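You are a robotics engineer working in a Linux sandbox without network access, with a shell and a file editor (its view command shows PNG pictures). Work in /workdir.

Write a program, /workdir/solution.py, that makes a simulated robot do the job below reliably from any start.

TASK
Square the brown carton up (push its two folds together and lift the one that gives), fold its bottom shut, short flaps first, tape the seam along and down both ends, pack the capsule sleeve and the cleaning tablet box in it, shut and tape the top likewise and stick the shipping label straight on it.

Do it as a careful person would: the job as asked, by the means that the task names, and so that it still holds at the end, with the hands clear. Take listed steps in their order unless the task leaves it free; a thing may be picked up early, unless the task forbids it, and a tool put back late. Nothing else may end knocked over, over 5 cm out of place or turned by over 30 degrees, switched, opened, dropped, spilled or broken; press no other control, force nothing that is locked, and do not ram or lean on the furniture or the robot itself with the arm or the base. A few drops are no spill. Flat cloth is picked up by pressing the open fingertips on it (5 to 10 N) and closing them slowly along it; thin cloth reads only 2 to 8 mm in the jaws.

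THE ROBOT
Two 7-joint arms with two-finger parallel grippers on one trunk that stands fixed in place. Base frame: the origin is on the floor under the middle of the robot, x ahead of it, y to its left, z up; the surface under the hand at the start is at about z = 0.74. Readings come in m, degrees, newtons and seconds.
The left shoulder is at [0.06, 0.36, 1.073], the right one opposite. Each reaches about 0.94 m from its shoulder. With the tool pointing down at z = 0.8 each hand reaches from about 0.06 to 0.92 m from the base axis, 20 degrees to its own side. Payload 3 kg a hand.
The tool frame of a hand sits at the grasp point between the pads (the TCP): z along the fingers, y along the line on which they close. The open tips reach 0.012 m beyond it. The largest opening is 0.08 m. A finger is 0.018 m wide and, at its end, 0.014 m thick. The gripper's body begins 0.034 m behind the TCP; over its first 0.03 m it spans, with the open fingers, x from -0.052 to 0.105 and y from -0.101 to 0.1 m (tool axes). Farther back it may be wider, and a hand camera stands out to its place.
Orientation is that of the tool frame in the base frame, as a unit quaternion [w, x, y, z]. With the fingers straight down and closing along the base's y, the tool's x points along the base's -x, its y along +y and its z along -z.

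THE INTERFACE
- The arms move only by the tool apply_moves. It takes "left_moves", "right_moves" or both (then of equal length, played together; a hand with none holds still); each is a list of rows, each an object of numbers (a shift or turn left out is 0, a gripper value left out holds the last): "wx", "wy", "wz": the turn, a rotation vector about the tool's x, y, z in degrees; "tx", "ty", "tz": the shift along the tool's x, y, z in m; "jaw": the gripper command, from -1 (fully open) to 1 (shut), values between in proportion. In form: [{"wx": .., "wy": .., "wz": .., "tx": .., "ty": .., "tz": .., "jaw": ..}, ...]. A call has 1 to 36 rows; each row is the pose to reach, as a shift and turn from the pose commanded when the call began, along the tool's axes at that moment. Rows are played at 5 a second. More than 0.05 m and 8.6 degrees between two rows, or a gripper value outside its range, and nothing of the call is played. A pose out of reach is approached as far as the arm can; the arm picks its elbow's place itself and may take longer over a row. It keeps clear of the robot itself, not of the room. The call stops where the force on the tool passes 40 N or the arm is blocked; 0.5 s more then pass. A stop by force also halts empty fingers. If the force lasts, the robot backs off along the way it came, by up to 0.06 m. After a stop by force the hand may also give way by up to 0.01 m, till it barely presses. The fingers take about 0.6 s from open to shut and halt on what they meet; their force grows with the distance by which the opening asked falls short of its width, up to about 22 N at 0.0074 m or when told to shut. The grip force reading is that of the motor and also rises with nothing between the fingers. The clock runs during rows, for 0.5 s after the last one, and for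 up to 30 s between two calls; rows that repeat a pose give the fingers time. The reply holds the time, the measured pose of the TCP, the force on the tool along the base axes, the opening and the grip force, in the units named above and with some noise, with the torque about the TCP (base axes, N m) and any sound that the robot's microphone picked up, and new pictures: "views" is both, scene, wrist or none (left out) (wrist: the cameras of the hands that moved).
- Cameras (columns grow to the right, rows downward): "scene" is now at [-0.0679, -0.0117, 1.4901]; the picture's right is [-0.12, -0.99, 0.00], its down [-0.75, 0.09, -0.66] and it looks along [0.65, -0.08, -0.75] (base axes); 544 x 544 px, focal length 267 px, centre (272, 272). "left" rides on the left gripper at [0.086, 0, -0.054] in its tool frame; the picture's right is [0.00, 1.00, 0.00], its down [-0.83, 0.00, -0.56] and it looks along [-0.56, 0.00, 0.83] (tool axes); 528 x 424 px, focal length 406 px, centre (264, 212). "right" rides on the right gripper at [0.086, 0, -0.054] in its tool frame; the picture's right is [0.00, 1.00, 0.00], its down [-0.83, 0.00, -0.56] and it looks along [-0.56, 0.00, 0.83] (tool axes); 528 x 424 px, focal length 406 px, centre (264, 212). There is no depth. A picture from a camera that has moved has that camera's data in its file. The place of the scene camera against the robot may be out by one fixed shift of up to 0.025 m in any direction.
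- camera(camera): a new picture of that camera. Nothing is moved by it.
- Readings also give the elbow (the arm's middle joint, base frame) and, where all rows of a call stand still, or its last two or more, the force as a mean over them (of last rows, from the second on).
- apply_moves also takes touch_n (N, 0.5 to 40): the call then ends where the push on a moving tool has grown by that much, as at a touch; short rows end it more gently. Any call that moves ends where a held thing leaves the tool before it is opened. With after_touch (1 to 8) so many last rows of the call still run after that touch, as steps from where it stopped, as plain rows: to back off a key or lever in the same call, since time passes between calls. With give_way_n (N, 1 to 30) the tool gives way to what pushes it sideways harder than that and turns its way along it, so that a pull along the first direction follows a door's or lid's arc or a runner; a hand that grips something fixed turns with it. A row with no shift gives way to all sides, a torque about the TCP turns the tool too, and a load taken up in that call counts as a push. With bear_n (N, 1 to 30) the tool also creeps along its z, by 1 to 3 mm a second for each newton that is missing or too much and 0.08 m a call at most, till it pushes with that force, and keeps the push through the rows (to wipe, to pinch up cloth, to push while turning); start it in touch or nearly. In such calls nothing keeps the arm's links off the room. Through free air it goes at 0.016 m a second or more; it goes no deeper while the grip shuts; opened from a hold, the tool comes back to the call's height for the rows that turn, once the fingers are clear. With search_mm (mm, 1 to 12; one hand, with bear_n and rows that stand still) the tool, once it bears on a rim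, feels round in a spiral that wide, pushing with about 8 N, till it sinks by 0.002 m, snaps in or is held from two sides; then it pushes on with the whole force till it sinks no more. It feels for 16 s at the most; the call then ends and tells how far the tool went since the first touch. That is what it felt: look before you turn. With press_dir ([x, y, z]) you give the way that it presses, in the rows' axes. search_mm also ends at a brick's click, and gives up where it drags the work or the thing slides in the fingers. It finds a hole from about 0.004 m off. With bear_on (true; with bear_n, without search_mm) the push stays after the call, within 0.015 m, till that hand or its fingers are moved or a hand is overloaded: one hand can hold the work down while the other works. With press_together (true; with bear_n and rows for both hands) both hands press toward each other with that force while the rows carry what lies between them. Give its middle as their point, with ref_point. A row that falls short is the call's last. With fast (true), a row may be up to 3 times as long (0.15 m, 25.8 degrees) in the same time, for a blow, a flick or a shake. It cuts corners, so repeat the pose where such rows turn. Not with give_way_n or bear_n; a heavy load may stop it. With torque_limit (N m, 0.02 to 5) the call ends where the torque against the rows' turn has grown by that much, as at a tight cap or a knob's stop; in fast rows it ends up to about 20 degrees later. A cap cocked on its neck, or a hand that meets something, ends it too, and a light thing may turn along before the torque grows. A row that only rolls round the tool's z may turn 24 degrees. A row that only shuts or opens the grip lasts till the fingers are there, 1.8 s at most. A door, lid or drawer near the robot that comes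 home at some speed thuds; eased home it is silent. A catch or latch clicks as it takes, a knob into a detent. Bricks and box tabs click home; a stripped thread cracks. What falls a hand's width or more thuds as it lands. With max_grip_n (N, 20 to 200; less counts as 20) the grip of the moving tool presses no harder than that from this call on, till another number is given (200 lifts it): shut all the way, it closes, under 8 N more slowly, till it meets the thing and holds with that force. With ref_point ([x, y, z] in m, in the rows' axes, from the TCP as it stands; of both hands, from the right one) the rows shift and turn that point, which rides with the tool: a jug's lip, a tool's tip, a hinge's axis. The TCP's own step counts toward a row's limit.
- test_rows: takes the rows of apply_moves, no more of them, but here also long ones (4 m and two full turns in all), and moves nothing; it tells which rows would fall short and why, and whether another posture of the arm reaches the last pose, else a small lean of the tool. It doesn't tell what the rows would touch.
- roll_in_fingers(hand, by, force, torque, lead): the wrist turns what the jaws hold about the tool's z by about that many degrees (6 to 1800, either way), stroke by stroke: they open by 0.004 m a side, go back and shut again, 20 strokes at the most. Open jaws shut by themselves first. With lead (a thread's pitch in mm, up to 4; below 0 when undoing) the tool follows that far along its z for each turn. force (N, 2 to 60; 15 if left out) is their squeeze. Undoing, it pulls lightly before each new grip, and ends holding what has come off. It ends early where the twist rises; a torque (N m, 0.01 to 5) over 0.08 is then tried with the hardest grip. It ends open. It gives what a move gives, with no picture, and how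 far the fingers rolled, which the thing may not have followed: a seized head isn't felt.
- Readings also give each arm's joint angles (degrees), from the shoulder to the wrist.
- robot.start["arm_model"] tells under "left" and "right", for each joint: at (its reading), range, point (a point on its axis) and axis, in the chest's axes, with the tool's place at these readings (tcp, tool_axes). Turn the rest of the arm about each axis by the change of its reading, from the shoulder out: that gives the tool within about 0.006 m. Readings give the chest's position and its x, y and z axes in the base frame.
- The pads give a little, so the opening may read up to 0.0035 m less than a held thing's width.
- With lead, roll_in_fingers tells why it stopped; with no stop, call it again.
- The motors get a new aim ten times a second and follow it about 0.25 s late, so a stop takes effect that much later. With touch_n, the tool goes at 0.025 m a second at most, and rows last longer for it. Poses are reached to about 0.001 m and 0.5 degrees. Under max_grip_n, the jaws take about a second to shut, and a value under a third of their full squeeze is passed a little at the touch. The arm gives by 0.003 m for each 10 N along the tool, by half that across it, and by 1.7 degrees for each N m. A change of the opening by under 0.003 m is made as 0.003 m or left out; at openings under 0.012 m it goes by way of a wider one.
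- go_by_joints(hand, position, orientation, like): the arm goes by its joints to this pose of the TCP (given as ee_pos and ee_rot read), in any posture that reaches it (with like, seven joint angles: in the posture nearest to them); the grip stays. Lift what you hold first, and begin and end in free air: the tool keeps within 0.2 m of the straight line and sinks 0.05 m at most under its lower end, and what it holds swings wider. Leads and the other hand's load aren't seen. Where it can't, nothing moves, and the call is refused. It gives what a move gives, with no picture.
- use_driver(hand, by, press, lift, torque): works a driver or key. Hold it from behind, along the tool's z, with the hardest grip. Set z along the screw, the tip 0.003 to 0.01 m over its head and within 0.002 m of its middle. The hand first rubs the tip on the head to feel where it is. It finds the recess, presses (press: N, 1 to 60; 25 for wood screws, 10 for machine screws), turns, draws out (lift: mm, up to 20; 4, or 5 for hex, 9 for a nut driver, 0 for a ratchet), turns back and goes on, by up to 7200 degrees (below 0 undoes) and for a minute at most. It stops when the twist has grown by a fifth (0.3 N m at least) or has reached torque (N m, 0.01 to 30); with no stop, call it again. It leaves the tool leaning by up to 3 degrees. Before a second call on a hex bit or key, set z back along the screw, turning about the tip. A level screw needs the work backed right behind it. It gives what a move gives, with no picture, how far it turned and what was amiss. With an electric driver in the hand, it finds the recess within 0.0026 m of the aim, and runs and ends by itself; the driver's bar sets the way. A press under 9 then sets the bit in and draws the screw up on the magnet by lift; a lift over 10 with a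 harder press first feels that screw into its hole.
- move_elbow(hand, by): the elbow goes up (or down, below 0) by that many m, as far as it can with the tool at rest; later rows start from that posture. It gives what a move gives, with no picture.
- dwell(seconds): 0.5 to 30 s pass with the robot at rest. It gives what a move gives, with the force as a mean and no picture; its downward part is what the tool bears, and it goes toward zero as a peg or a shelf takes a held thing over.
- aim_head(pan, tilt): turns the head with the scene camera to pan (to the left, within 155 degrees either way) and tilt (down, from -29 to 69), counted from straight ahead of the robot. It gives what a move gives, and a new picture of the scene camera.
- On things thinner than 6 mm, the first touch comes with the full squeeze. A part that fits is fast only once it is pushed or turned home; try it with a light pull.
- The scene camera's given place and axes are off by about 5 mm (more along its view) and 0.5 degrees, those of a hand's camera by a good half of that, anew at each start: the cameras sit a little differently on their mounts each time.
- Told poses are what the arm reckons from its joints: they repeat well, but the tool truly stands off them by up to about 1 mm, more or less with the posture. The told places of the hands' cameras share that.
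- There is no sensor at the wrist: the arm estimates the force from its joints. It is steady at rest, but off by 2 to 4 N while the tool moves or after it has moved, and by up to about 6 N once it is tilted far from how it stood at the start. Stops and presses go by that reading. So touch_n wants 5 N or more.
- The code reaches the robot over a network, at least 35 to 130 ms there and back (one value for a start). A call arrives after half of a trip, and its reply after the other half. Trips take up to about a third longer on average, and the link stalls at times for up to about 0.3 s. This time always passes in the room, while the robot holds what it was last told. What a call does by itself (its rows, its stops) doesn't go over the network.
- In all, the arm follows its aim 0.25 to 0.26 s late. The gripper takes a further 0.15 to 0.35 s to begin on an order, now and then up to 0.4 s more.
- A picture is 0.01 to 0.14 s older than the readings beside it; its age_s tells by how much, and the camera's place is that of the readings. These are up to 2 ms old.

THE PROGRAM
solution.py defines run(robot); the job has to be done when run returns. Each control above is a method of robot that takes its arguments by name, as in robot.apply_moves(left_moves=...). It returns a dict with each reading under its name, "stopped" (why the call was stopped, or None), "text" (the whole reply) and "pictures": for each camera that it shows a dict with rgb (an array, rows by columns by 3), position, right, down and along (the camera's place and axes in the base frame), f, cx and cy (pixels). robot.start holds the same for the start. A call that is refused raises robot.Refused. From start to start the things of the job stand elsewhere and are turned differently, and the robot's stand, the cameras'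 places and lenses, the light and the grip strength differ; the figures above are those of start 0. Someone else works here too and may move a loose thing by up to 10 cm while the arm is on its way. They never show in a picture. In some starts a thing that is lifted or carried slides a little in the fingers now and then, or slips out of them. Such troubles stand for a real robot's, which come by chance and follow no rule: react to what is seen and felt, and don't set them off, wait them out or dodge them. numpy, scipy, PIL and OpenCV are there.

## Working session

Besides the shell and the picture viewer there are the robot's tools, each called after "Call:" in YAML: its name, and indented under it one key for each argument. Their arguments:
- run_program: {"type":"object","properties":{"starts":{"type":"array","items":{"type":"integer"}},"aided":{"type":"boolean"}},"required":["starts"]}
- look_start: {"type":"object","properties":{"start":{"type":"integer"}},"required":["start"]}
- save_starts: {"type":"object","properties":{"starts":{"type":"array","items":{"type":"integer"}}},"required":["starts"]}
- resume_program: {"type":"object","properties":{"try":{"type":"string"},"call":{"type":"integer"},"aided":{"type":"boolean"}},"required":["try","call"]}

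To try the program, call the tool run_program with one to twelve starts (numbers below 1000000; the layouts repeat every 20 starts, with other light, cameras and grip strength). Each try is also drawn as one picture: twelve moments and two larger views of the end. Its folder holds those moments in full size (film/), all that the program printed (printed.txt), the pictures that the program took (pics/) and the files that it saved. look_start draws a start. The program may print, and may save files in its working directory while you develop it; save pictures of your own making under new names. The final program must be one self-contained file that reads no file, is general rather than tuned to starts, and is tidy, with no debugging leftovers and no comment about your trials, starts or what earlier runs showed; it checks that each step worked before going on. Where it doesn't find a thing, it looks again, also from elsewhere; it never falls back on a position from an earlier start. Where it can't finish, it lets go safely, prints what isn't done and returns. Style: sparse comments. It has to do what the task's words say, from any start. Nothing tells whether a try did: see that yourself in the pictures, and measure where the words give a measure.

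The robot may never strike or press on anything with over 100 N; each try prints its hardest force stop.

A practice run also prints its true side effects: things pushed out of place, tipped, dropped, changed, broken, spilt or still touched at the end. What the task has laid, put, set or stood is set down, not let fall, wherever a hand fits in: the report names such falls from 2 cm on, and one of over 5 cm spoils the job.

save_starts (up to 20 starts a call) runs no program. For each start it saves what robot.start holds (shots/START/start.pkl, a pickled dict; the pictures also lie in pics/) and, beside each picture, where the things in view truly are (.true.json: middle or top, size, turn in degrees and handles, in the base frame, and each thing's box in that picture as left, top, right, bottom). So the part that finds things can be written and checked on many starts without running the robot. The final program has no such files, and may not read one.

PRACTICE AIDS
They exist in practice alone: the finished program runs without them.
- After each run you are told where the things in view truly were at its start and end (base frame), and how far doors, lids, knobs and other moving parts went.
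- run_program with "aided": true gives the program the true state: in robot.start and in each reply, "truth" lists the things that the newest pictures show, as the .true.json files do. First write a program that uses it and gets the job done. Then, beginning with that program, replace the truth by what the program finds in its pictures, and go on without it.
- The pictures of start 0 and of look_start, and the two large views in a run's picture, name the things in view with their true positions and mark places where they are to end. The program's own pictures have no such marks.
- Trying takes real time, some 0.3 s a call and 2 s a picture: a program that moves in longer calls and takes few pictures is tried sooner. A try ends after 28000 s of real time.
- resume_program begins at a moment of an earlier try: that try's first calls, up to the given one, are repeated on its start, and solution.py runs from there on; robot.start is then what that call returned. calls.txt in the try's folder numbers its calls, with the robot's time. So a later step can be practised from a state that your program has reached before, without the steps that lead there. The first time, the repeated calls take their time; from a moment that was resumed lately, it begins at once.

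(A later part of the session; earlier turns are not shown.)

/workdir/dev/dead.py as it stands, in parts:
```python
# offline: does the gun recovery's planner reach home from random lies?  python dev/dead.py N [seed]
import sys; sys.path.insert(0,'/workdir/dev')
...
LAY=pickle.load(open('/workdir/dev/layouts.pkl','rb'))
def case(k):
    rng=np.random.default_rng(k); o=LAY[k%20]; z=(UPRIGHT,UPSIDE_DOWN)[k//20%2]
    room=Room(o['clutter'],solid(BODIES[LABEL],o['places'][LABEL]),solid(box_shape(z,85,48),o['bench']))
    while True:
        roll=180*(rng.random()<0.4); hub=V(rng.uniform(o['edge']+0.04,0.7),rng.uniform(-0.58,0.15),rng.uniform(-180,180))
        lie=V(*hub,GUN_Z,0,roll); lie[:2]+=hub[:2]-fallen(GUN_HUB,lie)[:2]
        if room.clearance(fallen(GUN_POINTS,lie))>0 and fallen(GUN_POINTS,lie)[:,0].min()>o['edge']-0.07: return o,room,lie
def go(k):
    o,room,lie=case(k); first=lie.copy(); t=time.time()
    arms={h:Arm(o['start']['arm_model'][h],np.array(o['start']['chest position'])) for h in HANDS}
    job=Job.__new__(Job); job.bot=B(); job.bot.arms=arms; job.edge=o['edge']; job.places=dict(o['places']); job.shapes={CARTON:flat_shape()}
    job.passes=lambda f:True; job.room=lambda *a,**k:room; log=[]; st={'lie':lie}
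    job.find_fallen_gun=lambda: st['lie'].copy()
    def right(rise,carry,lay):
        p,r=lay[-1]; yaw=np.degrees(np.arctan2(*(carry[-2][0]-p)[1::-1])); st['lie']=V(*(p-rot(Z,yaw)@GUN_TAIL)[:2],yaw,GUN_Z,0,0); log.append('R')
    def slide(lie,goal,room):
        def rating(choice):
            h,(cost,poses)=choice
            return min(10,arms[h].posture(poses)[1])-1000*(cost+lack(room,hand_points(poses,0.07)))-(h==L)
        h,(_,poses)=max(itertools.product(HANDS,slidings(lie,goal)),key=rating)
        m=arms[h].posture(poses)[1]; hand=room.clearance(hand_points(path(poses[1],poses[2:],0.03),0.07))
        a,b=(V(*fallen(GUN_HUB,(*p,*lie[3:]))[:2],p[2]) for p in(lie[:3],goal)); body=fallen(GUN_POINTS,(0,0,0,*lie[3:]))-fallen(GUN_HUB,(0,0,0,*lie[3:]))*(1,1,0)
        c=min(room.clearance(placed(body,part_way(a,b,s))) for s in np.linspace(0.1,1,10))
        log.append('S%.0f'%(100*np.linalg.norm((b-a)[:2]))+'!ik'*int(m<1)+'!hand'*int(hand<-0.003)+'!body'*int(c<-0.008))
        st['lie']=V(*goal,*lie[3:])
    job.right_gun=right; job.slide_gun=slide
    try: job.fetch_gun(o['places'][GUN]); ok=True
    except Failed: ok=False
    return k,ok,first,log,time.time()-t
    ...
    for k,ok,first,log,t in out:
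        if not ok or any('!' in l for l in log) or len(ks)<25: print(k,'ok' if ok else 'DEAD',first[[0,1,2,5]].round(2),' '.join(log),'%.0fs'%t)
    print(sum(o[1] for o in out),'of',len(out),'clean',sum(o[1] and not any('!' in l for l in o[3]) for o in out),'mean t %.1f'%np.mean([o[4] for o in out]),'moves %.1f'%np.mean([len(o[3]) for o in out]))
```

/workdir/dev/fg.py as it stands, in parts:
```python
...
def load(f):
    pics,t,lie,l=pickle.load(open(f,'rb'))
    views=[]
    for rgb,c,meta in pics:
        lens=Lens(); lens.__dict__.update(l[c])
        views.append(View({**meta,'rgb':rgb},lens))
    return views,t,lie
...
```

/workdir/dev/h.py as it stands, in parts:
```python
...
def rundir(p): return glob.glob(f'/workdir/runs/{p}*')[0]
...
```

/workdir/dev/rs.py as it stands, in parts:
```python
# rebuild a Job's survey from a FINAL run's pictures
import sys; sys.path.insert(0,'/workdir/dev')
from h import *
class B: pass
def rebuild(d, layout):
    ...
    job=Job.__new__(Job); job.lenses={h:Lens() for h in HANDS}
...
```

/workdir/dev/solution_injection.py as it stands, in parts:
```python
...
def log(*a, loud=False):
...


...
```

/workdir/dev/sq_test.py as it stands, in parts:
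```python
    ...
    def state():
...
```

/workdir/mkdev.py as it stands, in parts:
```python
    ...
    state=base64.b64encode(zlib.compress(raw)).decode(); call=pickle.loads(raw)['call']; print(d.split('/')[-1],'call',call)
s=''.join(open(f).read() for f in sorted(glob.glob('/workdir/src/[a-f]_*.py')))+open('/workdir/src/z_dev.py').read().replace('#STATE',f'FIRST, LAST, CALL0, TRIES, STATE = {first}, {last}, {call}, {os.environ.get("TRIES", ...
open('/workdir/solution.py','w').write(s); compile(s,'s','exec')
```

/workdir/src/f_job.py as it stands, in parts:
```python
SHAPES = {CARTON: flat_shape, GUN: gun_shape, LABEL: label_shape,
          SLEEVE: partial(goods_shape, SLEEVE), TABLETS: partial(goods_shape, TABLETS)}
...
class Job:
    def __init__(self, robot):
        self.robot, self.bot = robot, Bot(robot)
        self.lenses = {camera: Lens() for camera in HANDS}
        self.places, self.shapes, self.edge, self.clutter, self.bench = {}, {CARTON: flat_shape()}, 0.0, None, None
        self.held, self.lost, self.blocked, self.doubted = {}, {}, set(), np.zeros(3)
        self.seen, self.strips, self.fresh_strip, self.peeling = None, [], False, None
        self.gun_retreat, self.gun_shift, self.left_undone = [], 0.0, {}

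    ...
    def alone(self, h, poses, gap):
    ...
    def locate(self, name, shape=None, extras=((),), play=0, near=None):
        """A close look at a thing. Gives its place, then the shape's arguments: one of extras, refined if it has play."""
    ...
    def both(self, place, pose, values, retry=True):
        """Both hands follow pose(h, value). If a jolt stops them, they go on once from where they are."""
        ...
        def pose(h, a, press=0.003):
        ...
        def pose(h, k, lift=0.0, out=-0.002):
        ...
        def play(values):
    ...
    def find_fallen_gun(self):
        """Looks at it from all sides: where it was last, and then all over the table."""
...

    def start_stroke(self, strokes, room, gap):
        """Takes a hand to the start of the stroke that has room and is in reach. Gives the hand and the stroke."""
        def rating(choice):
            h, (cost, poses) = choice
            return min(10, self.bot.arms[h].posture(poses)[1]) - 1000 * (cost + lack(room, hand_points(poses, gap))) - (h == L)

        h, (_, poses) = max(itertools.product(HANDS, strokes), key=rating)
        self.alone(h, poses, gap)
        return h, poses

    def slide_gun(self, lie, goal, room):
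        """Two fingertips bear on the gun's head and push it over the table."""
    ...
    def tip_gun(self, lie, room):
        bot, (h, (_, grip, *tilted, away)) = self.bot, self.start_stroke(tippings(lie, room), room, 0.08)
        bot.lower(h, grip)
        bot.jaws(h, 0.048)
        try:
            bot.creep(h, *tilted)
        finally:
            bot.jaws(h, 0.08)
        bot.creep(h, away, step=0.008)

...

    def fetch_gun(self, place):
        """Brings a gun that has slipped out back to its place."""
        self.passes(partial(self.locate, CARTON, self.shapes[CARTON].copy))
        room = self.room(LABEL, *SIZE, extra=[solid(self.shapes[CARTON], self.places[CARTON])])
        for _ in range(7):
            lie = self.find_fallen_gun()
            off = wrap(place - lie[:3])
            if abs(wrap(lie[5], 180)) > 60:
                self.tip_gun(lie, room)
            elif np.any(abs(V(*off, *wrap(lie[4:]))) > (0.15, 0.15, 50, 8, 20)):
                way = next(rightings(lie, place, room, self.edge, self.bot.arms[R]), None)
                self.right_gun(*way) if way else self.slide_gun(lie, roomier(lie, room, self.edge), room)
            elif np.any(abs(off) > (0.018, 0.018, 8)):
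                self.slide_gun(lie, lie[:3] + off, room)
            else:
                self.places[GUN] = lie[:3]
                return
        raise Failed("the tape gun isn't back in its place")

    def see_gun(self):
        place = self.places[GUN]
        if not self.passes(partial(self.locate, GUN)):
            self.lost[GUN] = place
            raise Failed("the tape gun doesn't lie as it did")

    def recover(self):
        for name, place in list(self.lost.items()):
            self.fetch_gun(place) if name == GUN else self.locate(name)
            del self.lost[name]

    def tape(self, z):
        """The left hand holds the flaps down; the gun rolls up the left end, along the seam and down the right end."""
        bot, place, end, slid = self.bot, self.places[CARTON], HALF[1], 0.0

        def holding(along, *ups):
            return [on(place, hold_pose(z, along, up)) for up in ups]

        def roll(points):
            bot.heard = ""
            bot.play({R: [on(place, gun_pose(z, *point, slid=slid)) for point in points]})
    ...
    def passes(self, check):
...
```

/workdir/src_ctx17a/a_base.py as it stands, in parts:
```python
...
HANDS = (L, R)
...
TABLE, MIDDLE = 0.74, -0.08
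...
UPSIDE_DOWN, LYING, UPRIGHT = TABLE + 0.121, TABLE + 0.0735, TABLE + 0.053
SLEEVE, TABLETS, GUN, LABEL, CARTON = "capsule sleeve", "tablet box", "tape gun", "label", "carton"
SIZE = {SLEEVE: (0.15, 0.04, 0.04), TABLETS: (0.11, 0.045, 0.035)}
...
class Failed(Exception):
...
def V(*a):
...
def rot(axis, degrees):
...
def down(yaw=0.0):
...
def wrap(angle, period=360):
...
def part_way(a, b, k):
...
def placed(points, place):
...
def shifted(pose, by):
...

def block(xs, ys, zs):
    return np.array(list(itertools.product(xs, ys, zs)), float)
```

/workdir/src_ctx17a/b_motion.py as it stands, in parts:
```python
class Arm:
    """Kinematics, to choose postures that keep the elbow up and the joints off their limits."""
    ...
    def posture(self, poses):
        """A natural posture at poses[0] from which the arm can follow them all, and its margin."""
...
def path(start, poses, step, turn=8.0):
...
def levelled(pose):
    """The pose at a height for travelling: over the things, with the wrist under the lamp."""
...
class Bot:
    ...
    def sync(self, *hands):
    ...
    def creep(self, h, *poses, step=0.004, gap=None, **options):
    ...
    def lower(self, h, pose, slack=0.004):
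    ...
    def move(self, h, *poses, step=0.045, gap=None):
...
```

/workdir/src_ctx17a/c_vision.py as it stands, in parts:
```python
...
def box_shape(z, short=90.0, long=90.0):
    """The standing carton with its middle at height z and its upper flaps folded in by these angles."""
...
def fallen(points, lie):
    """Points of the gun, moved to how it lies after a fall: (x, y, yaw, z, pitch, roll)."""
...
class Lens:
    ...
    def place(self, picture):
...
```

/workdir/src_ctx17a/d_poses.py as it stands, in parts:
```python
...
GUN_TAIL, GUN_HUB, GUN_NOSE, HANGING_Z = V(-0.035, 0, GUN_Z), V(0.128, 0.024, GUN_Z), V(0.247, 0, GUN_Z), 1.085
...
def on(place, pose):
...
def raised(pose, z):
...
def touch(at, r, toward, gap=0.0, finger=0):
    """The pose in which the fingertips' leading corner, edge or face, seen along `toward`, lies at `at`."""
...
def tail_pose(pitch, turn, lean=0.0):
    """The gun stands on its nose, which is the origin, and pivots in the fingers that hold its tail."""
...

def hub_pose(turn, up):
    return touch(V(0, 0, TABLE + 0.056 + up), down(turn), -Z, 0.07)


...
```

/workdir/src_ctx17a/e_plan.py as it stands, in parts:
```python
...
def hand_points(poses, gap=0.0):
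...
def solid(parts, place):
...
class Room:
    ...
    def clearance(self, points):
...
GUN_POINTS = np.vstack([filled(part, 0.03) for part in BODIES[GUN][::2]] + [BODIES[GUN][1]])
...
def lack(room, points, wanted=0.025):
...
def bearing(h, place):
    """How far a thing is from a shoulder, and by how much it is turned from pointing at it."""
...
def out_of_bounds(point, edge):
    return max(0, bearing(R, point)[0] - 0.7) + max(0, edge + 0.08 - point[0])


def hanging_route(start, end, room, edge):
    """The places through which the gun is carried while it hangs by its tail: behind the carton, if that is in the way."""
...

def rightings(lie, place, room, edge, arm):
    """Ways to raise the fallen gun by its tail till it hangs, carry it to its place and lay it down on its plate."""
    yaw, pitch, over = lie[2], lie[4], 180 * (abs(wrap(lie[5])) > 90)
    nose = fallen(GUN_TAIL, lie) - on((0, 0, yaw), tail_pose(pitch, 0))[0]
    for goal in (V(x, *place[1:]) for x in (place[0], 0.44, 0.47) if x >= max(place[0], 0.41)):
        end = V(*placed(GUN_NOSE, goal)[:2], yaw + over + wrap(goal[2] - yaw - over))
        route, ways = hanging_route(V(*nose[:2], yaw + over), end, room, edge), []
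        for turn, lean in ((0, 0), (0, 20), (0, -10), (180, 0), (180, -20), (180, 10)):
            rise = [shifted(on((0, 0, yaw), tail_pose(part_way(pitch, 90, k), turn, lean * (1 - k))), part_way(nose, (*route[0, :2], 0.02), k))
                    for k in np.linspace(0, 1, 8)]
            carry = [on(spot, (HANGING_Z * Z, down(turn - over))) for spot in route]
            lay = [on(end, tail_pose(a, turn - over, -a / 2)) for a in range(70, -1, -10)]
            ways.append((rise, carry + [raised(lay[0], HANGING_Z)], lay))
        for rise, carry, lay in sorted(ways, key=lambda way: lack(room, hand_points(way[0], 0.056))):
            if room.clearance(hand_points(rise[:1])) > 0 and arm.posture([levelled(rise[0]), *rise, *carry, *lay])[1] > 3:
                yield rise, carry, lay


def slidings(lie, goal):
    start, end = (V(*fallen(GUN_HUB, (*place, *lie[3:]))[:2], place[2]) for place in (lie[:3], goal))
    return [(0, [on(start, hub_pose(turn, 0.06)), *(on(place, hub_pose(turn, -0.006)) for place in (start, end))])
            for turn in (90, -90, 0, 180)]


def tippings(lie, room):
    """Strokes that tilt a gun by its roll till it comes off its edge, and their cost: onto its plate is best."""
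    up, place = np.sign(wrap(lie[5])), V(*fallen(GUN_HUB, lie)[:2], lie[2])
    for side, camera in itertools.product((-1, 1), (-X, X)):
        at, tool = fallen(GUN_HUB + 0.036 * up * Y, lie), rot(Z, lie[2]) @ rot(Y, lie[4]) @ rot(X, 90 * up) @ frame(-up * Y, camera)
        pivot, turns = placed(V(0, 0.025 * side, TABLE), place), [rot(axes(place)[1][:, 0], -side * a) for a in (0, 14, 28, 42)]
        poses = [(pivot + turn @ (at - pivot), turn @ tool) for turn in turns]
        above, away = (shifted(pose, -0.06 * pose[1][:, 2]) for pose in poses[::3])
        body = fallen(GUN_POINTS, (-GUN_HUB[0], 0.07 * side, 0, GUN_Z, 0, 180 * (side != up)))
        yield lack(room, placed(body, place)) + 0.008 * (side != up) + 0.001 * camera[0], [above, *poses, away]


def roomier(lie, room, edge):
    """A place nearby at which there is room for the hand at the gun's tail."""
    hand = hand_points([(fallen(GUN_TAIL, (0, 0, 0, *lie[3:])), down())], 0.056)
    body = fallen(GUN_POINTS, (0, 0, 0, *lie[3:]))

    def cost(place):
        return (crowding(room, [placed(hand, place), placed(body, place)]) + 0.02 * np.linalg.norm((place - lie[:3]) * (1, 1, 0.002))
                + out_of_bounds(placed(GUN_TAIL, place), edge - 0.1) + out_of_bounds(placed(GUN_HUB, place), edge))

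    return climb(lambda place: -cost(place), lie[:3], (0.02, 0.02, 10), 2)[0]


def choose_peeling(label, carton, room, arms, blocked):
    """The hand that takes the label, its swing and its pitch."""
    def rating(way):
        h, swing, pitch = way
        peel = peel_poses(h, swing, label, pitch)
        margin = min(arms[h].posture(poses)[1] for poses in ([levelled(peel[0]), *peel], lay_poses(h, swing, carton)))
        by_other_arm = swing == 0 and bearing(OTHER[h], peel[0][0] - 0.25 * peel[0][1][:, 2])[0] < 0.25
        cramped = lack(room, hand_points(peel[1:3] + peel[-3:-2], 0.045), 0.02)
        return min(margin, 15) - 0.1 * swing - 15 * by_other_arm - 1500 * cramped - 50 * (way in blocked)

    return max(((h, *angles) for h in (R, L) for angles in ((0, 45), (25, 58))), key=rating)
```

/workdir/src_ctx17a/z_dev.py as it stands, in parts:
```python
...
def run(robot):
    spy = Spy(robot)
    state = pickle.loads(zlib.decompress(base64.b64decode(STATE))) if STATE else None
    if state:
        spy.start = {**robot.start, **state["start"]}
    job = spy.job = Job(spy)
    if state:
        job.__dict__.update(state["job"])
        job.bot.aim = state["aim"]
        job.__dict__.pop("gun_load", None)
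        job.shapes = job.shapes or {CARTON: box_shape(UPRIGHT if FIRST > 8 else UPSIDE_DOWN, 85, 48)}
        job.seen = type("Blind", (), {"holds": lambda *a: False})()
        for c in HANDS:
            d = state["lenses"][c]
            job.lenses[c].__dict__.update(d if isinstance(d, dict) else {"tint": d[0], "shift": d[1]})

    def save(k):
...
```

```bash
cd /workdir && python - <<'E'
p='src/e_plan.py'; s=open(p).read()
a=s.index("def rightings("); b=s.index("def tippings(")
s=s[:a]+'''def rightings(lie, place, room, edge, arm):
    """Ways to raise the fallen gun by its tail till it hangs, carry it to its place and lay it down on its plate."""
    yaw, pitch, over = lie[2], lie[4], 180 * (abs(wrap(lie[5])) > 90)
    nose, spin = fallen(GUN_TAIL, lie) - on((0, 0, yaw), tail_pose(pitch, 0))[0], wrap(place[2] - yaw - over)
    rises = {(turn, lean): [shifted(on((0, 0, yaw), tail_pose(part_way(pitch, 90, k), turn, lean * (1 - k))), nose) for k in np.linspace(0, 1, 8)]
             for turn, lean in ((0, 0), (0, 20), (0, -10), (180, 0), (180, -20), (180, 10))}
    grips = sorted((grip for grip, rise in rises.items() if room.clearance(hand_points(rise[:1])) > 0 and arm.posture(rise)[1] > 0),
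                   key=lambda grip: lack(room, hand_points(rises[grip], 0.056)))
    goals = [V(x, *place[1:]) for x in (place[0], 0.44, 0.47) if x >= max(place[0], 0.41)] if grips else []
    for by, goal in itertools.product((spin, spin - np.copysign(360, spin)), goals):
        end = V(*placed(GUN_NOSE, goal)[:2], yaw + over + by)
        route = hanging_route(V(*nose[:2], yaw + over), end, room, edge)
        for turn, lean in grips:
            rise = [shifted(pose, k * (V(*route[0, :2], 0.02) - nose)) for k, pose in zip(np.linspace(0, 1, 8), rises[turn, lean])]
            lay = [on(end, tail_pose(a, turn - over, -a / 2)) for a in range(70, -1, -10)]
            carry = [on(spot, (HANGING_Z * Z, down(turn - over))) for a, b in zip(route, route[1:]) for spot in np.linspace(a, b, 4)]
            carry.append(raised(lay[0], HANGING_Z))
            if arm.posture([levelled(rise[0]), *rise, *carry, *lay])[1] > 3:
                yield rise, carry, lay


def on_its_plate(lie):
    return np.all(abs(wrap(lie[4:])) < (8, 20))


def slidings(lie, goal, room, arms):
    """Hands and strokes that push the gun by its hub to the goal, with room for both."""
    start, end = (V(*fallen(GUN_HUB, (*place, *lie[3:]))[:2], place[2]) for place in (lie[:3], lie[:3] + wrap(goal - lie[:3])))
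    body, places = fallen(GUN_POINTS, (0, 0, 0, *lie[3:])) - fallen(GUN_HUB, (0, 0, 0, *lie[3:])) * (1, 1, 0), np.linspace(start, end, 9)
    free = [room.clearance(placed(body, place)) for place in places]
    if min(free) > min(free[0], free[-1], 0.008) - 0.005:
        strokes = [[on(start, hub_pose(turn, 0.06)), *(on(place, hub_pose(turn, -0.006)) for place in places)]
                   for turn in (90, -90, 0, 180, 45, -45, 135, -135)]
        for h, poses in itertools.product((R, L), sorted(strokes, key=lambda poses: lack(room, hand_points(poses, 0.07), 0.015))):
            if room.clearance(hand_points(poses, 0.07)) > 0 and arms[h].posture([levelled(poses[0]), *poses])[1] > 3:
                yield h, poses


def stations(lie, place, room, edge):
    """Ways that the gun might lie after a slide, the most promising first."""
    def cost(station):
        hub, tail = fallen(GUN_HUB, station), fallen(GUN_TAIL, station)
        awkward = sum(out_of_bounds(at, edge - slack) + max(0, 0.34 - bearing(R, at)[0]) for at, slack in ((hub, 0), (tail, 0.1)))
        return (awkward + 3 * lack(room, fallen(GUN_POINTS, station)) + lack(room, tail + 0.04 * Z, 0.05) + 0.0003 * abs(station[2] - lie[2])
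                + 0.2 * np.linalg.norm(hub - fallen(GUN_HUB, lie)) + 0.1 * np.linalg.norm(hub - placed(GUN_HUB, place)))

    moves = block(*[np.linspace(-0.2, 0.2, 9)] * 2, range(-120, 121, 40), [0], [0], [0])
    return sorted((lie + move for move in moves if move.any() and room.clearance(fallen(GUN_POINTS, lie + move)) > 0.005), key=cost)


'''+s[b:]
a=s.index("def roomier("); b=s.index("def choose_peeling(")
s=s[:a]+s[b:]
open(p,'w').write(s)

p='src/f_job.py'; s=open(p).read()
a=s.index("    def start_stroke("); b=s.index("        bot.lower(h, grip)")
s=s[:a]+'''    def slide_gun(self, h, poses):
        """Two fingertips bear on the gun's head and push it over the table."""
        bot = self.bot
        self.alone(h, poses, 0.07)
        bot.creep(h, poses[1], touch_n=7)
        bot.play({h: path(bot.aim[h], [raised(pose, bot.aim[h][0][2]) for pose in poses[4::4] + poses[-1:]], 0.006, 2)}, bear_n=12)
        bot.sync(h)
        self.places[GUN] = bot.aim[h][0]
        bot.move(h, shifted(bot.aim[h], 0.06 * Z))

    def tip_gun(self, lie, room):
        def rating(choice):
            h, (cost, poses) = choice
            return min(10, self.bot.arms[h].posture(poses)[1]) - 1000 * (cost + lack(room, hand_points(poses, 0.08))) - (h == L)

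        bot, (h, (_, poses)) = self.bot, max(itertools.product(HANDS, tippings(lie, room)), key=rating)
        _, grip, *tilted, away = poses
        self.alone(h, poses, 0.08)
'''+s[b:]
a=s.index("    def fetch_gun("); b=s.index("    def see_gun(")
s=s[:a]+'''    def way_home(self, lie, place, room):
        """The one move that takes the gun to its place, if there is one."""
        slides = slidings(lie, place, room, self.bot.arms) if on_its_plate(lie) else ()
        lifts = rightings(lie, place, room, self.edge, self.bot.arms[R])
        return next(itertools.chain((partial(self.slide_gun, *way) for way in slides), (partial(self.right_gun, *way) for way in lifts)), None)

    def way_out(self, lie, place, room):
        """A slide after which there is a way home, or else the most promising one."""
        slides = []
        for station in stations(lie, place, room, self.edge)[:120]:
            for way in itertools.islice(slidings(lie, station[:3], room, self.bot.arms), len(slides) < 8):
                slides.append(partial(self.slide_gun, *way))
                if self.way_home(station, place, room):
                    return slides[-1]
        if not slides:
            raise Failed("the tape gun is out of reach")
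        return slides[0]

    def fetch_gun(self, place):
        """Brings a gun that has slipped out back to its place."""
        self.passes(partial(self.locate, CARTON, self.shapes[CARTON].copy))
        room = self.room(LABEL, *SIZE, extra=[solid(self.shapes[CARTON], self.places[CARTON])])
        for _ in range(7):
            lie = self.find_fallen_gun()
            if abs(wrap(lie[5], 180)) > 60:
                self.tip_gun(lie, room)
            elif on_its_plate(lie) and np.all(abs(wrap(place - lie[:3])) < (0.018, 0.018, 8)):
                self.places[GUN] = lie[:3]
                return
            else:
                (self.way_home(lie, place, room) or self.way_out(lie, place, room))()
        raise Failed("the tape gun isn't back in its place")

'''+s[b:]
open(p,'w').write(s)

p='dev/dead.py'; s=open(p).read()
a=s.index("    def slide(lie"); b=s.index("    job.right_gun=")
s=s[:a]+'''    def slide(h,poses):
        lie=st['lie']; turn=sum(np.degrees(Rotation.from_matrix(b[1]@a[1].T).as_rotvec()[2]) for a,b in zip(poses,poses[1:]))
        new=lie+V(0,0,turn,0,0,0); new[:2]+=poses[-1][0][:2]-fallen(GUN_HUB,new)[:2]; st['lie']=new
        log.append('S%s%.0f/%.0f'%(h[0],100*np.linalg.norm((poses[-1][0]-poses[1][0])[:2]),turn))
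'''+s[b:]
s=s.replace("log.append('R')","log.append('R%.0f'%sum(np.degrees(Rotation.from_matrix(b[1]@a[1].T).as_rotvec()[2]) for a,b in zip(carry,carry[1:-1])))")
s=s.replace("or len(ks)<25","or len(ks)<25 or t>25 or len(log)>3")
open(p,'w').write(s)
E
OMP_NUM_THREADS=1 timeout 570 python dev/dead.py "range(80)"
```

```text
multiprocessing.pool.RemoteTraceback: 
"""
Traceback (most recent call last):
  File "/workdir/dev/dead.py", line 26, in go
    try: job.fetch_gun(o['places'][GUN]); ok=True
         ~~~~~~~~~~~~~^^^^^^^^^^^^^^^^^^
  File "<string>", line 413, in fetch_gun
  File "<string>", line 392, in way_out
  File "<string>", line 296, in stations
TypeError: block() takes 3 positional arguments but 6 were given
"""

The above exception was the direct cause of the following exception:

Traceback (most recent call last):
  File "/workdir/dev/dead.py", line 31, in <module>
    with Pool(2) as p: out=p.map(go,ks,1)
                           ~~~~~^^^^^^^^^
TypeError: block() takes 3 positional arguments but 6 were given
```

```bash
cd /workdir && python - <<'E'
p='src/a_base.py'; s=open(p).read()
s=s.replace("""def block(xs, ys, zs):
    return np.array(list(itertools.product(xs, ys, zs)), float)""","""def block(*ranges):
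    return np.array(list(itertools.product(*ranges)), float)""")
open(p,'w').write(s)
E
OMP_NUM_THREADS=1 timeout 570 python dev/dead.py "range(80)"
```

```text
multiprocessing.pool.RemoteTraceback: 
"""
Traceback (most recent call last):
  File "/workdir/dev/dead.py", line 26, in go
    try: job.fetch_gun(o['places'][GUN]); ok=True
         ~~~~~~~~~~~~~^^^^^^^^^^^^^^^^^^
  File "<string>", line 413, in fetch_gun
  File "<string>", line 392, in way_out
  File "<string>", line 297, in stations
  File "<string>", line 293, in cost
  File "<string>", line 111, in lack
  File "<string>", line 43, in clearance
RuntimeError: input and output rank must be > 0
"""

The above exception was the direct cause of the following exception:

Traceback (most recent call last):
  File "/workdir/dev/dead.py", line 31, in <module>
    with Pool(2) as p: out=p.map(go,ks,1)
                           ~~~~~^^^^^^^^^
RuntimeError: input and output rank must be > 0
```

```bash
cd /workdir && sed -i 's/lack(room, tail + 0.04 \* Z, 0.05)/lack(room, tail[None] + 0.04 * Z, 0.05)/' src/e_plan.py && OMP_NUM_THREADS=1 timeout 570 python dev/dead.py "range(80)"
```

```text
2 DEAD [  0.4   -0.54 138.4  180.  ]  84s
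37 DEAD [  0.29  -0.27 -60.08 180.  ]  65s
41 DEAD [  0.42  -0.43 151.96   0.  ]  69s
77 of 80 clean 77 mean t 4.3 moves 1.6
```

```bash
cd /workdir && python - <<'E'
p='src/e_plan.py'; s=open(p).read()
s=s.replace("""    return max(0, bearing(R, point)[0] - 0.7) + max(0, edge + 0.08 - point[0])""","""    return max(0, abs(bearing(R, point)[0] - 0.52) - 0.18) + max(0, edge + 0.08 - point[0])""")
s=s.replace("""        awkward = sum(out_of_bounds(at, edge - slack) + max(0, 0.34 - bearing(R, at)[0]) for at, slack in ((hub, 0), (tail, 0.1)))
        return (awkward + 3 * lack(room, fallen(GUN_POINTS, station)) + lack(room, tail[None] + 0.04 * Z, 0.05) + 0.0003 * abs(station[2] - lie[2])
                + 0.2 * np.linalg.norm(hub - fallen(GUN_HUB, lie)) + 0.1 * np.linalg.norm(hub - placed(GUN_HUB, place)))
""","""        return (out_of_bounds(hub, edge) + out_of_bounds(tail, edge - 0.1) + 3 * lack(room, fallen(GUN_POINTS, station))
                + lack(room, tail[None] + 0.04 * Z, 0.05) + 0.0003 * abs(station[2] - lie[2])
                + 0.2 * np.linalg.norm(hub - fallen(GUN_HUB, lie)) + 0.1 * np.linalg.norm(hub - placed(GUN_HUB, place)))
""")
open(p,'w').write(s)
E
OMP_NUM_THREADS=1 timeout 1500 python dev/dead.py "[2,37,41]+list(range(80,240))"; ls dev | tr '\n' ' '
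```

```text
Still running in the background as job /tmp/bash_jobs.1000/c5d06d8a0867 (pid 9898).
```

```bash
cat /tmp/bash_jobs.1000/c5d06d8a0867/stdout; cd /workdir; cat dev/drop*.py 2>/dev/null | head -70
```

```text
2 DEAD [  0.4   -0.54 138.4  180.  ]  84s
37 DEAD [  0.29  -0.27 -60.08 180.  ]  68s
41 DEAD [  0.42  -0.43 151.96   0.  ]  69s
103 DEAD [ 0.31 -0.49 58.17  0.  ]  80s
109 DEAD [ 0.23 -0.5   1.4   0.  ]  65s
110 ok [  0.46  -0.31  50.44 180.  ] Sr5/0 Sr5/0 Sr2/40 R101 52s
113 DEAD [  0.22  -0.54  39.78 180.  ]  87s
115 DEAD [ 0.58 -0.06 55.94  0.  ] Sr6/40 Sr5/0 Sr5/0 Sr5/0 Sr5/0 Sr5/0 Sr5/0 6s
120 DEAD [ 0.29 -0.52 55.45  0.  ]  70s
134 DEAD [  0.45  -0.47 117.68   0.  ]  69s
189 DEAD [   0.41   -0.42 -159.57  180.  ]  64s
213 DEAD [  0.31   0.01 108.8  180.  ] Sr4/-40 Sr5/0 Sr5/0 Sr5/0 Sr5/0 Sr5/0 Sr5/0 109s
215 DEAD [  0.39   0.06 126.89   0.  ] Sr5/0 Sr8/40 Sr5/0 Sr5/0 Sr5/0 Sr5/0 Sr5/0 30s
235 DEAD [   0.39   -0.44 -143.97    0.  ]  76s
150 of 163 clean 150 mean t 7.2 moves 1.6
arm.py body.py c1.py c2.py cases.pkl cases.py cl.py cl2.py crop.py dbg0.py dbg1.py dead.py drop.py e1.py e2.py ends.py fe.py fg.py fit1.py fit2.py fit3.py g1.py g2.py h.py k.py k10.py k11.py k12.py k13.py k14.py k15.py k7.py k8.py k9.py kin.py kin2.py kin3.py kin4.py kin5.py kin6.py kin7.py kin8.py kin9.py layouts.pkl lg.sh lib0.py lib1.py lib2.py lib3.py m1.py m2.py m3.py m4.py m5.py m6.py map.py mksurv.py mont.py moved.py off.py ops.py p1.py p2.py p3.py p4.py p5.py p6.py p7.py packed.py rs.py s1.py s2.py slip_head.py solution_injection.py sq_test.py surv.pkl t1.py tools.py v1.py v2.py v3.py v4.py 

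def drops(self, z):
    """practice only: let the gun go at a row of the detour, then fetch it"""
    bot = self.bot
    for row in ROWS:
        place = self.places[CARTON]
        holding = lambda along, *ups: [on(place, hold_pose(z, along, up)) for up in ups]
        self.see_gun()
        self.home([R])
        bot.enter({L: holding(-0.053, 0.13, 0)}, like=WRIST_CLEAR)
        bot.move(L, *holding(-0.053, 0.055), gap=0.08)
        bot.creep(L, *holding(-0.053, 0.02))
        bot.creep(L, *holding(-0.053, -0.004), gap=0.06)
        self.take_gun()
        detour = [on(place, pose) for pose in gun_detour(z)]
        self.gun_retreat = detour[-2::-1]
        rows = [bot.aim[R]] + path(bot.aim[R], detour, 0.045)
        part = rows[:row + 4] + rows[row:][-1:] * max(0, row + 4 - len(rows))
        self.passes(lambda: bot.play({R: part}, {R: [0.0] * (len(part) - 4) + [0.03] * 4}))
        self.passes(lambda: bot.jaws(R, 0.0))
        self.picture("scene")
        t = self.robot.T.get("red tape gun")
        log("DROP", row, "of", len(rows), bot.pose(R)[0], t and (t["handles"][0], t["centre"], t["yaw"], t.get("tilt")), loud=True)
        self.withdraw()
        t0 = self.robot.t
        for attempt in range(2):
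            try:
                self.recover()
                break
            except (Failed, self.robot.Refused) as e:
                log("  FAILED", e, loud=True)
                self.note("trouble")
                self.withdraw()
        else:
            return
        log("  fetched in %.0f s" % (self.robot.t - t0))
        self.see_flaps(z, 85, 50)


Job.tape = drops
Job.see_tape = lambda self, z: None
```

```bash
cd /workdir && cat > /tmp/e.py <<'E'
import sys; sys.path.insert(0,'/workdir/dev')
from dead import *
for k in (115,213,215,110):
    o,room,lie=case(k); place=o['places'][GUN]; edge=o['edge']
    arms={h:Arm(o['start']['arm_model'][h],np.array(o['start']['chest position'])) for h in HANDS}
    print(k,lie,'home',place,'bench',o['bench'],'label',o['places'][LABEL], 'z',k//20%2)
    for st in [lie]+stations(lie,place,room,edge)[:6]:
        yaw,over=st[2],st[5]; nose=fallen(GUN_NOSE,st); tail=fallen(GUN_TAIL,st)
        g=[]
        for turn, lean in ((0, 0), (0, 20), (0, -10), (180, 0), (180, -20), (180, 10)):
            rise=[shifted(on((0, 0, yaw), tail_pose(90*k, turn, lean * (1 - k))), nose*(1,1,0)) for k in np.linspace(0, 1, 8)]
            g.append('%d/%d'%(1000*room.clearance(hand_points(rise[:1])),arms[R].posture(rise)[1]))
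        print('  ',st[:3],'tail',tail[:2],'nose',nose[:2],*g,'R' if next(rightings(st,place,room,edge,arms[R]),None) else '-','S' if next(slidings(st,place,room,arms),None) else '-')
o=LAY[1]; arms={h:Arm(o['start']['arm_model'][h],np.array(o['start']['chest position'])) for h in HANDS}
for lean in (0,10,15):
    print(lean,[ (x,round(max(arms[R].posture([levelled(p),p])[1] for p in [(V(x,-0.4,0.808),rot(Y,lean)@down(t)) for t in (0,180)]))) for x in (0.26,0.28,0.3,0.32,0.34,0.36,0.38)], [ (x,round(max(arms[R].posture([shifted(p,0.06*Z),p])[1] for p in [(V(x,-0.4,0.808),rot(Y,lean)@down(t)) for t in (0,180)]))) for x in (0.26,0.28,0.3,0.32,0.34,0.36,0.38)])
E
python /tmp/e.py
```

```text
115 [ 0.585 -0.055 55.938  0.769  0.     0.   ] home [ 0.344 -0.431  2.75 ] bench [ 0.455 -0.13  -2.   ] label [ 0.495  0.165 24.75 ] z 1
   [ 0.585 -0.055 55.938] tail [ 0.565 -0.084] nose [0.723 0.149] -45/-237 -32/-340 -52/-324 -41/-10 -55/-23 -38/-11 - -
   [ 0.635 -0.105 95.938] tail [ 0.639 -0.14 ] nose [0.609 0.14 ] -25/32 -29/33 -23/33 -25/-18 -26/-9 -26/-14 - -
   [ 0.635 -0.055 95.938] tail [ 0.639 -0.09 ] nose [0.609 0.19 ] -30/12 -27/13 -30/13 -30/-14 -31/-23 -28/-13 - -
   [ 0.635 -0.155 95.938] tail [ 0.639 -0.19 ] nose [0.609 0.09 ] -21/45 -20/45 -23/45 -21/-10 -26/-1 -20/-15 - -
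   [ 0.635 -0.205 95.938] tail [ 0.639 -0.24 ] nose [0.609 0.04 ] -21/55 -20/55 -23/55 -21/1 -26/2 -20/1 - -
   [ 0.635 -0.255 95.938] tail [ 0.639 -0.29 ] nose [ 0.609 -0.01 ] -17/54 -20/55 -16/54 -17/5 -18/4 -18/4 - -
   [  0.435   0.045 -24.062] tail [0.403 0.059] nose [ 0.66  -0.056] -14/34 -36/50 -11/14 -14/45 -9/44 -28/47 - -
213 [  0.312   0.008 108.798   0.769   0.    180.   ] home [ 0.345 -0.492 17.5  ] bench [ 0.455 -0.13  -2.   ] label [ 0.517  0.186 10.   ] z 0
   [  0.312   0.008 108.798] tail [ 0.323 -0.025] nose [0.232 0.242] -11/23 7/31 -19/21 -11/-18 -30/0 -6/-30 - -
   [  0.412   0.058 148.798] tail [0.442 0.04 ] nose [0.201 0.186] -36/46 -27/45 -40/46 -36/9 -42/11 -31/9 - -
   [ 0.262  0.008 68.798] tail [ 0.249 -0.025] nose [0.351 0.238] 29/16 24/28 32/12 29/16 34/4 25/22 - -
   [  0.362   0.058 108.798] tail [0.373 0.025] nose [0.282 0.292] -49/36 -30/44 -52/34 0/-9 -22/-12 8/-16 - -
   [ 0.262 -0.042 68.798] tail [ 0.249 -0.075] nose [0.351 0.188] 29/8 16/20 32/4 29/8 34/-2 22/14 - -
   [  0.312  -0.042 108.798] tail [ 0.323 -0.075] nose [0.232 0.192] -43/16 -30/23 -49/15 -43/-22 -53/-1 -37/-52 - -
   [ 0.262  0.058 68.798] tail [0.249 0.025] nose [0.351 0.288] 45/24 42/36 44/21 45/21 42/10 42/26 - -
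215 [  0.386   0.058 126.888   0.769   0.      0.   ] home [ 0.344 -0.431  2.75 ] bench [ 0.455 -0.13  -2.   ] label [ 0.495  0.165 24.75 ] z 0
   [  0.386   0.058 126.888] tail [0.407 0.03 ] nose [0.238 0.256] -40/41 -15/45 -49/40 -5/-12 -20/-30 -12/-18 - -
   [  0.436   0.058 126.888] tail [0.457 0.03 ] nose [0.288 0.256] -28/48 -24/52 -31/48 -20/-13 -34/-11 -16/-13 - -
   [ 0.336  0.008 86.888] tail [ 0.334 -0.027] nose [0.349 0.255] -34/24 -21/34 -40/22 -34/-17 -45/15 -27/1 - -
   [ 0.336 -0.042 86.888] tail [ 0.334 -0.077] nose [0.349 0.205] -49/17 -47/27 -52/15 -49/-23 -56/8 -47/-13 - -
   [  0.486   0.058 166.888] tail [0.52 0.05] nose [0.245 0.114] -22/43 -29/43 -23/43 -22/37 -28/37 -29/39 - -
   [  0.436   0.058 166.888] tail [0.47 0.05] nose [0.195 0.114] -32/40 -29/40 -33/40 -32/34 -35/32 -30/32 - -
   [ 0.336  0.058 86.888] tail [0.334 0.023] nose [0.349 0.305] 17/32 31/40 1/27 17/1 -19/19 24/5 - -
110 [  0.462  -0.306  50.44    0.769   0.    180.   ] home [ 0.419 -0.461 11.25 ] bench [ 0.42 -0.08 -2.  ] label [0.597 0.213 0.   ] z 1
   [ 0.462 -0.306 50.44 ] tail [ 0.44  -0.333] nose [ 0.619 -0.115] 72/15 44/24 77/14 51/-42 69/5 44/-14 - S
   [ 0.462 -0.356 50.44 ] tail [ 0.44  -0.383] nose [ 0.619 -0.165] 86/15 94/23 72/14 86/-17 59/0 91/-37 - S
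   [ 0.462 -0.406 50.44 ] tail [ 0.44  -0.433] nose [ 0.619 -0.215] 36/16 47/23 22/15 36/-30 10/-19 41/-20 - S
   [ 0.512 -0.356 50.44 ] tail [ 0.49  -0.383] nose [ 0.669 -0.165] 80/24 84/32 72/23 86/-18 58/-47 91/-25 - S
   [ 0.512 -0.306 50.44 ] tail [ 0.49  -0.333] nose [ 0.669 -0.115] 70/24 35/33 76/22 70/-17 81/2 52/-15 - S
   [ 0.512 -0.406 50.44 ] tail [ 0.49  -0.433] nose [ 0.669 -0.215] 36/25 47/32 22/24 36/-13 7/-15 41/-30 - S
   [ 0.412 -0.406 50.44 ] tail [ 0.39  -0.433] nose [ 0.569 -0.215] 37/7 47/14 32/6 37/-11 28/-22 42/-71 - S
0 [(0.26, -20), (0.28, -77), (0.3, -45), (0.32, -12), (0.34, -21), (0.36, 0), (0.38, 4)] [(0.26, -32), (0.28, -93), (0.3, -132), (0.32, -82), (0.34, -37), (0.36, 0), (0.38, 4)]
10 [(0.26, -33), (0.28, -56), (0.3, -18), (0.32, 1), (0.34, 3), (0.36, 7), (0.38, 10)] [(0.26, -133), (0.28, -85), (0.3, -41), (0.32, 0), (0.34, 4), (0.36, 7), (0.38, 10)]
15 [(0.26, -54), (0.28, -17), (0.3, 1), (0.32, 3), (0.34, 7), (0.36, 10), (0.38, 14)] [(0.26, -85), (0.28, -41), (0.3, 0), (0.32, 3), (0.34, 7), (0.36, 10), (0.38, 14)]
```

```bash
cd /workdir && python - <<'E'
p='src/d_poses.py'; s=open(p).read()
s=s.replace("""def hub_pose(turn, up):
    return touch(V(0, 0, TABLE + 0.056 + up), down(turn), -Z, 0.07)""","""def hub_pose(turn, lean, up):
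    return touch(V(0, 0, TABLE + 0.056 + up), down(turn) @ rot(Y, lean), -Z, 0.07)""")
open(p,'w').write(s)
p='src/e_plan.py'; s=open(p).read()
a=s.index("        strokes = [[on(start, hub_pose"); b=s.index("def stations(")
s=s[:a]+'''        for lean, h, turn in itertools.product((0, 15, -15), (R, L), (90, -90, 0, 180, 45, -45, 135, -135)):
            poses = [on(start, hub_pose(turn, lean, 0.06)), *(on(place, hub_pose(turn, lean, -0.006)) for place in places)]
            if room.clearance(hand_points(poses, 0.07)) > 0.003 and all(arms[h].reaches(pose[0] - 0.2 * pose[1][:, 2]) for pose in poses):
                if arms[h].posture([levelled(poses[0]), *poses])[1] > 1:
                    yield h, poses


'''+s[b:]
open(p,'w').write(s)
E
cat > /tmp/f.py <<'E'
import sys; sys.path.insert(0,'/workdir/dev')
from dead import *
o=LAY[1]; arm=Arm(o['start']['arm_model'][R],np.array(o['start']['chest position']))
print(arm.points.round(3), arm.tcp)
rng=np.random.default_rng(0); out=[]
t=time.time()
for _ in range(500):
    p=(V(rng.uniform(0.2,1.0),rng.uniform(-0.6,0.4),0.808),down(rng.uniform(-180,180))@rot(Y,rng.choice([0,15,-15])))
    out.append((bearing(R,p[0]-0.2*p[1][:,2])[0],arm.posture([levelled(p),p])[1]))
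out=np.array(out); print(time.time()-t)
for a in np.arange(0.15,1.0,0.03):
    m=(out[:,0]>=a)&(out[:,0]<a+0.03); print('%.2f'%a,m.sum(),(out[m,1]>1).sum(),end=' | ')
E
python /tmp/f.py
```

```text
[[ 0.06  -0.36   1.073]
 [ 0.06  -0.36   1.073]
 [ 0.128 -0.336  1.381]
 [ 0.201 -0.302  1.362]
 [ 0.544 -0.145  1.252]
 [ 0.544 -0.145  1.252]
 [ 0.624 -0.108  1.145]] [ 0.624 -0.108  1.045]
29.93889093399048
0.15 5 0 | 0.18 7 0 | 0.21 12 0 | 0.24 7 0 | 0.27 4 0 | 0.30 14 12 | 0.33 7 4 | 0.36 10 10 | 0.39 11 10 | 0.42 9 9 | 0.45 16 14 | 0.48 7 7 | 0.51 16 13 | 0.54 25 21 | 0.57 31 28 | 0.60 22 22 | 0.63 26 24 | 0.66 12 9 | 0.69 24 20 | 0.72 23 20 | 0.75 23 21 | 0.78 21 5 | 0.81 31 0 | 0.84 22 0 | 0.87 31 0 | 0.90 26 0 | 0.93 13 0 | 0.96 16 0 | 0.99 6 0 | 
```

```bash
cd /workdir && python - <<'E'
p='src/e_plan.py'; s=open(p).read()
s=s.replace("""            if room.clearance(hand_points(poses, 0.07)) > 0.003 and all(arms[h].reaches(pose[0] - 0.2 * pose[1][:, 2]) for pose in poses):
                if arms[h].posture([levelled(poses[0]), *poses])[1] > 1:
                    yield h, poses
""","""            wrist_can = all(0.3 < bearing(h, at - 0.2 * r[:, 2])[0] < 0.8 for at, r in poses)
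            if wrist_can and room.clearance(hand_points(poses, 0.07)) > 0.003 and arms[h].posture([levelled(poses[0]), *poses])[1] > 1:
                yield h, poses
""")
a=s.index("def stations("); b=s.index("def tippings(")
s=s[:a]+'''def stations(lie, place, room, edge):
    """Ways that the gun might lie after a slide, the most promising first."""
    hands = [hand_points([tail_pose(0, turn)], 0.056) + GUN_NOSE * (1, 1, 0) for turn in (0, 180)]

    def cost(station):
        hub, tail = fallen(GUN_HUB, station), fallen(GUN_TAIL, station)
        cramped = 3 * lack(room, fallen(GUN_POINTS, station)) + 2 * min(lack(room, placed(hand, station), 0.01) for hand in hands)
        effort = 0.2 * np.linalg.norm(hub - fallen(GUN_HUB, lie)) + 0.0003 * abs(station[2] - lie[2])
        return cramped + effort + out_of_bounds(hub, edge) + out_of_bounds(tail, edge - 0.1) + 0.1 * np.linalg.norm(hub - placed(GUN_HUB, place))

    moves = block(*[np.linspace(-0.24, 0.24, 9)] * 2, range(-120, 121, 40), [0], [0], [0])
    return sorted((lie + move for move in moves if move.any() and room.clearance(fallen(GUN_POINTS, lie + move)) > 0.005), key=cost)


'''+s[b:]
open(p,'w').write(s)
p='src/f_job.py'; s=open(p).read()
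a=s.index("    def way_out("); b=s.index("    def fetch_gun(")
s=s[:a]+'''    def way_out(self, lie, place, room):
        """A slide after which there is a way home, or else the most promising one."""
        slides, tried = [], collections.Counter()
        for station in stations(lie, place, room, self.edge)[:200]:
            for way in itertools.islice(slidings(lie, station[:3], room, self.bot.arms), int(tried[station[2]] < 3)):
                tried[station[2]] += 1
                slides.append(partial(self.slide_gun, *way))
                if self.way_home(station, place, room):
                    return slides[-1]
        if not slides:
            raise Failed("the tape gun is out of reach")
        return slides[0]

'''+s[b:]
open(p,'w').write(s)
E
OMP_NUM_THREADS=1 timeout 570 python dev/dead.py "[2,37,41,103,109,110,113,115,120,134,189,213,215,235]"
```

```text
2 ok [  0.4   -0.54 138.4  180.  ] Sr12/0 R42 Sr8/0 2s
37 ok [  0.29  -0.27 -60.08 180.  ] Sr31/40 R-163 1s
41 ok [  0.42  -0.43 151.96   0.  ] Sl13/0 R-149 Sr11/0 2s
103 ok [ 0.31 -0.49 58.17  0.  ] Sr20/-62 0s
109 ok [ 0.23 -0.5   1.4   0.  ] Sr15/9 0s
110 ok [  0.46  -0.31  50.44 180.  ] Sr5/40 R101 12s
113 ok [  0.22  -0.54  39.78 180.  ] Sr14/80 R78 Sr10/0 3s
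115 ok [ 0.58 -0.06 55.94  0.  ] Sr6/40 Sr24/0 Sr22/-93 1s
120 ok [ 0.29 -0.52 55.45  0.  ] Sr27/-56 0s
134 ok [  0.45  -0.47 117.68   0.  ] Sr7/40 R-147 1s
189 ok [   0.41   -0.42 -159.57  180.  ] Sl13/0 R-10 Sr7/0 2s
213 ok [  0.31   0.01 108.8  180.  ] Sr3/40 R49 Sr10/0 24s
215 ok [  0.39   0.06 126.89   0.  ] Sr5/-40 Sr7/-120 R36 Sr10/0 58s
235 ok [   0.39   -0.44 -143.97    0.  ] Sr20/-40 R-173 Sr10/0 8s
14 of 14 clean 14 mean t 8.2 moves 2.4
```

```bash
cd /workdir && python - <<'E'
p='src/f_job.py'; s=open(p).read()
a=s.index("    def recover("); b=s.index("    def tape(")
s=s[:a]+'''    def recover(self):
        """Finds what has slipped out. A gun that has done its work and can't be fetched doesn't hold up the rest."""
        for name, place in list(self.lost.items()):
            if name != GUN:
                self.locate(name)
            elif self.failed_fetches < 2 or UPRIGHT not in self.strips:
                self.failed_fetches += 1
                self.fetch_gun(place)
                self.failed_fetches = 0
            else:
                self.left_undone[GUN] = "put the tape gun back"
            del self.lost[name]

'''+s[b:]
s=s.replace("self.gun_retreat, self.gun_shift, self.left_undone = [], 0.0, {}","self.gun_retreat, self.gun_shift, self.failed_fetches, self.left_undone = [], 0.0, 0, {}")
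open(p,'w').write(s)
p='src/z_dev.py'; s=open(p).read()
s=s.replace('job.bot.aim = state["aim"]','job.bot.aim = state["aim"] or job.bot.aim')
open(p,'w').write(s)
E
cat > /tmp/g.py <<'E'
import sys; sys.path.insert(0,'/workdir/dev')
from rs import *
d=rundir('145_start4002'); lens,edge,places,clut=pickle.load(open('/tmp/j4002.pkl','rb')); start=pickle.load(open('shots/2/start.pkl','rb'))
home=places[GUN].copy(); c=V(0.458,-0.16,3.5)
places={**places,CARTON:c,SLEEVE:c,TABLETS:c,GUN:V(0.46,-0.42,0)}
pickle.dump({'call':326,'start':{k:start[k] for k in('arm_model','chest position')},'aim':None,'lenses':{h:l.__dict__ for h,l in lens.items()},
 'job':dict(places=places,shapes={CARTON:box_shape(UPRIGHT,85,48),**{n:SHAPES[n]() for n in (GUN,LABEL)}},edge=edge,clutter=clut,bench=V(0.46,-0.17,1),lost={GUN:home},strips=[UPSIDE_DOWN,UPRIGHT],fresh_strip=True)},open(d+'/state14.pkl','wb'))
E
python /tmp/g.py && ./mkdev.py 14 17 145_start4002; OMP_NUM_THREADS=1 timeout 570 python dev/dead.py "range(240,400)"
```

```text
145_start4002 call 326
269 ok [   0.74    0.13 -169.29    0.  ] Sr12/0 Sl7/-40 R-140 Sr7/-0 2s
347 ok [  0.27  -0.33 -90.97   0.  ] Sr10/-40 Sr6/-40 R-184 Sr9/0 11s
355 DEAD [   0.42   -0.43 -157.41  180.  ]  4s
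387 ok [  0.42   0.06  24.7  180.  ] Sr7/-40 Sr12/0 R-160 Sr9/0 3s
159 of 160 clean 159 mean t 1.8 moves 1.7
```

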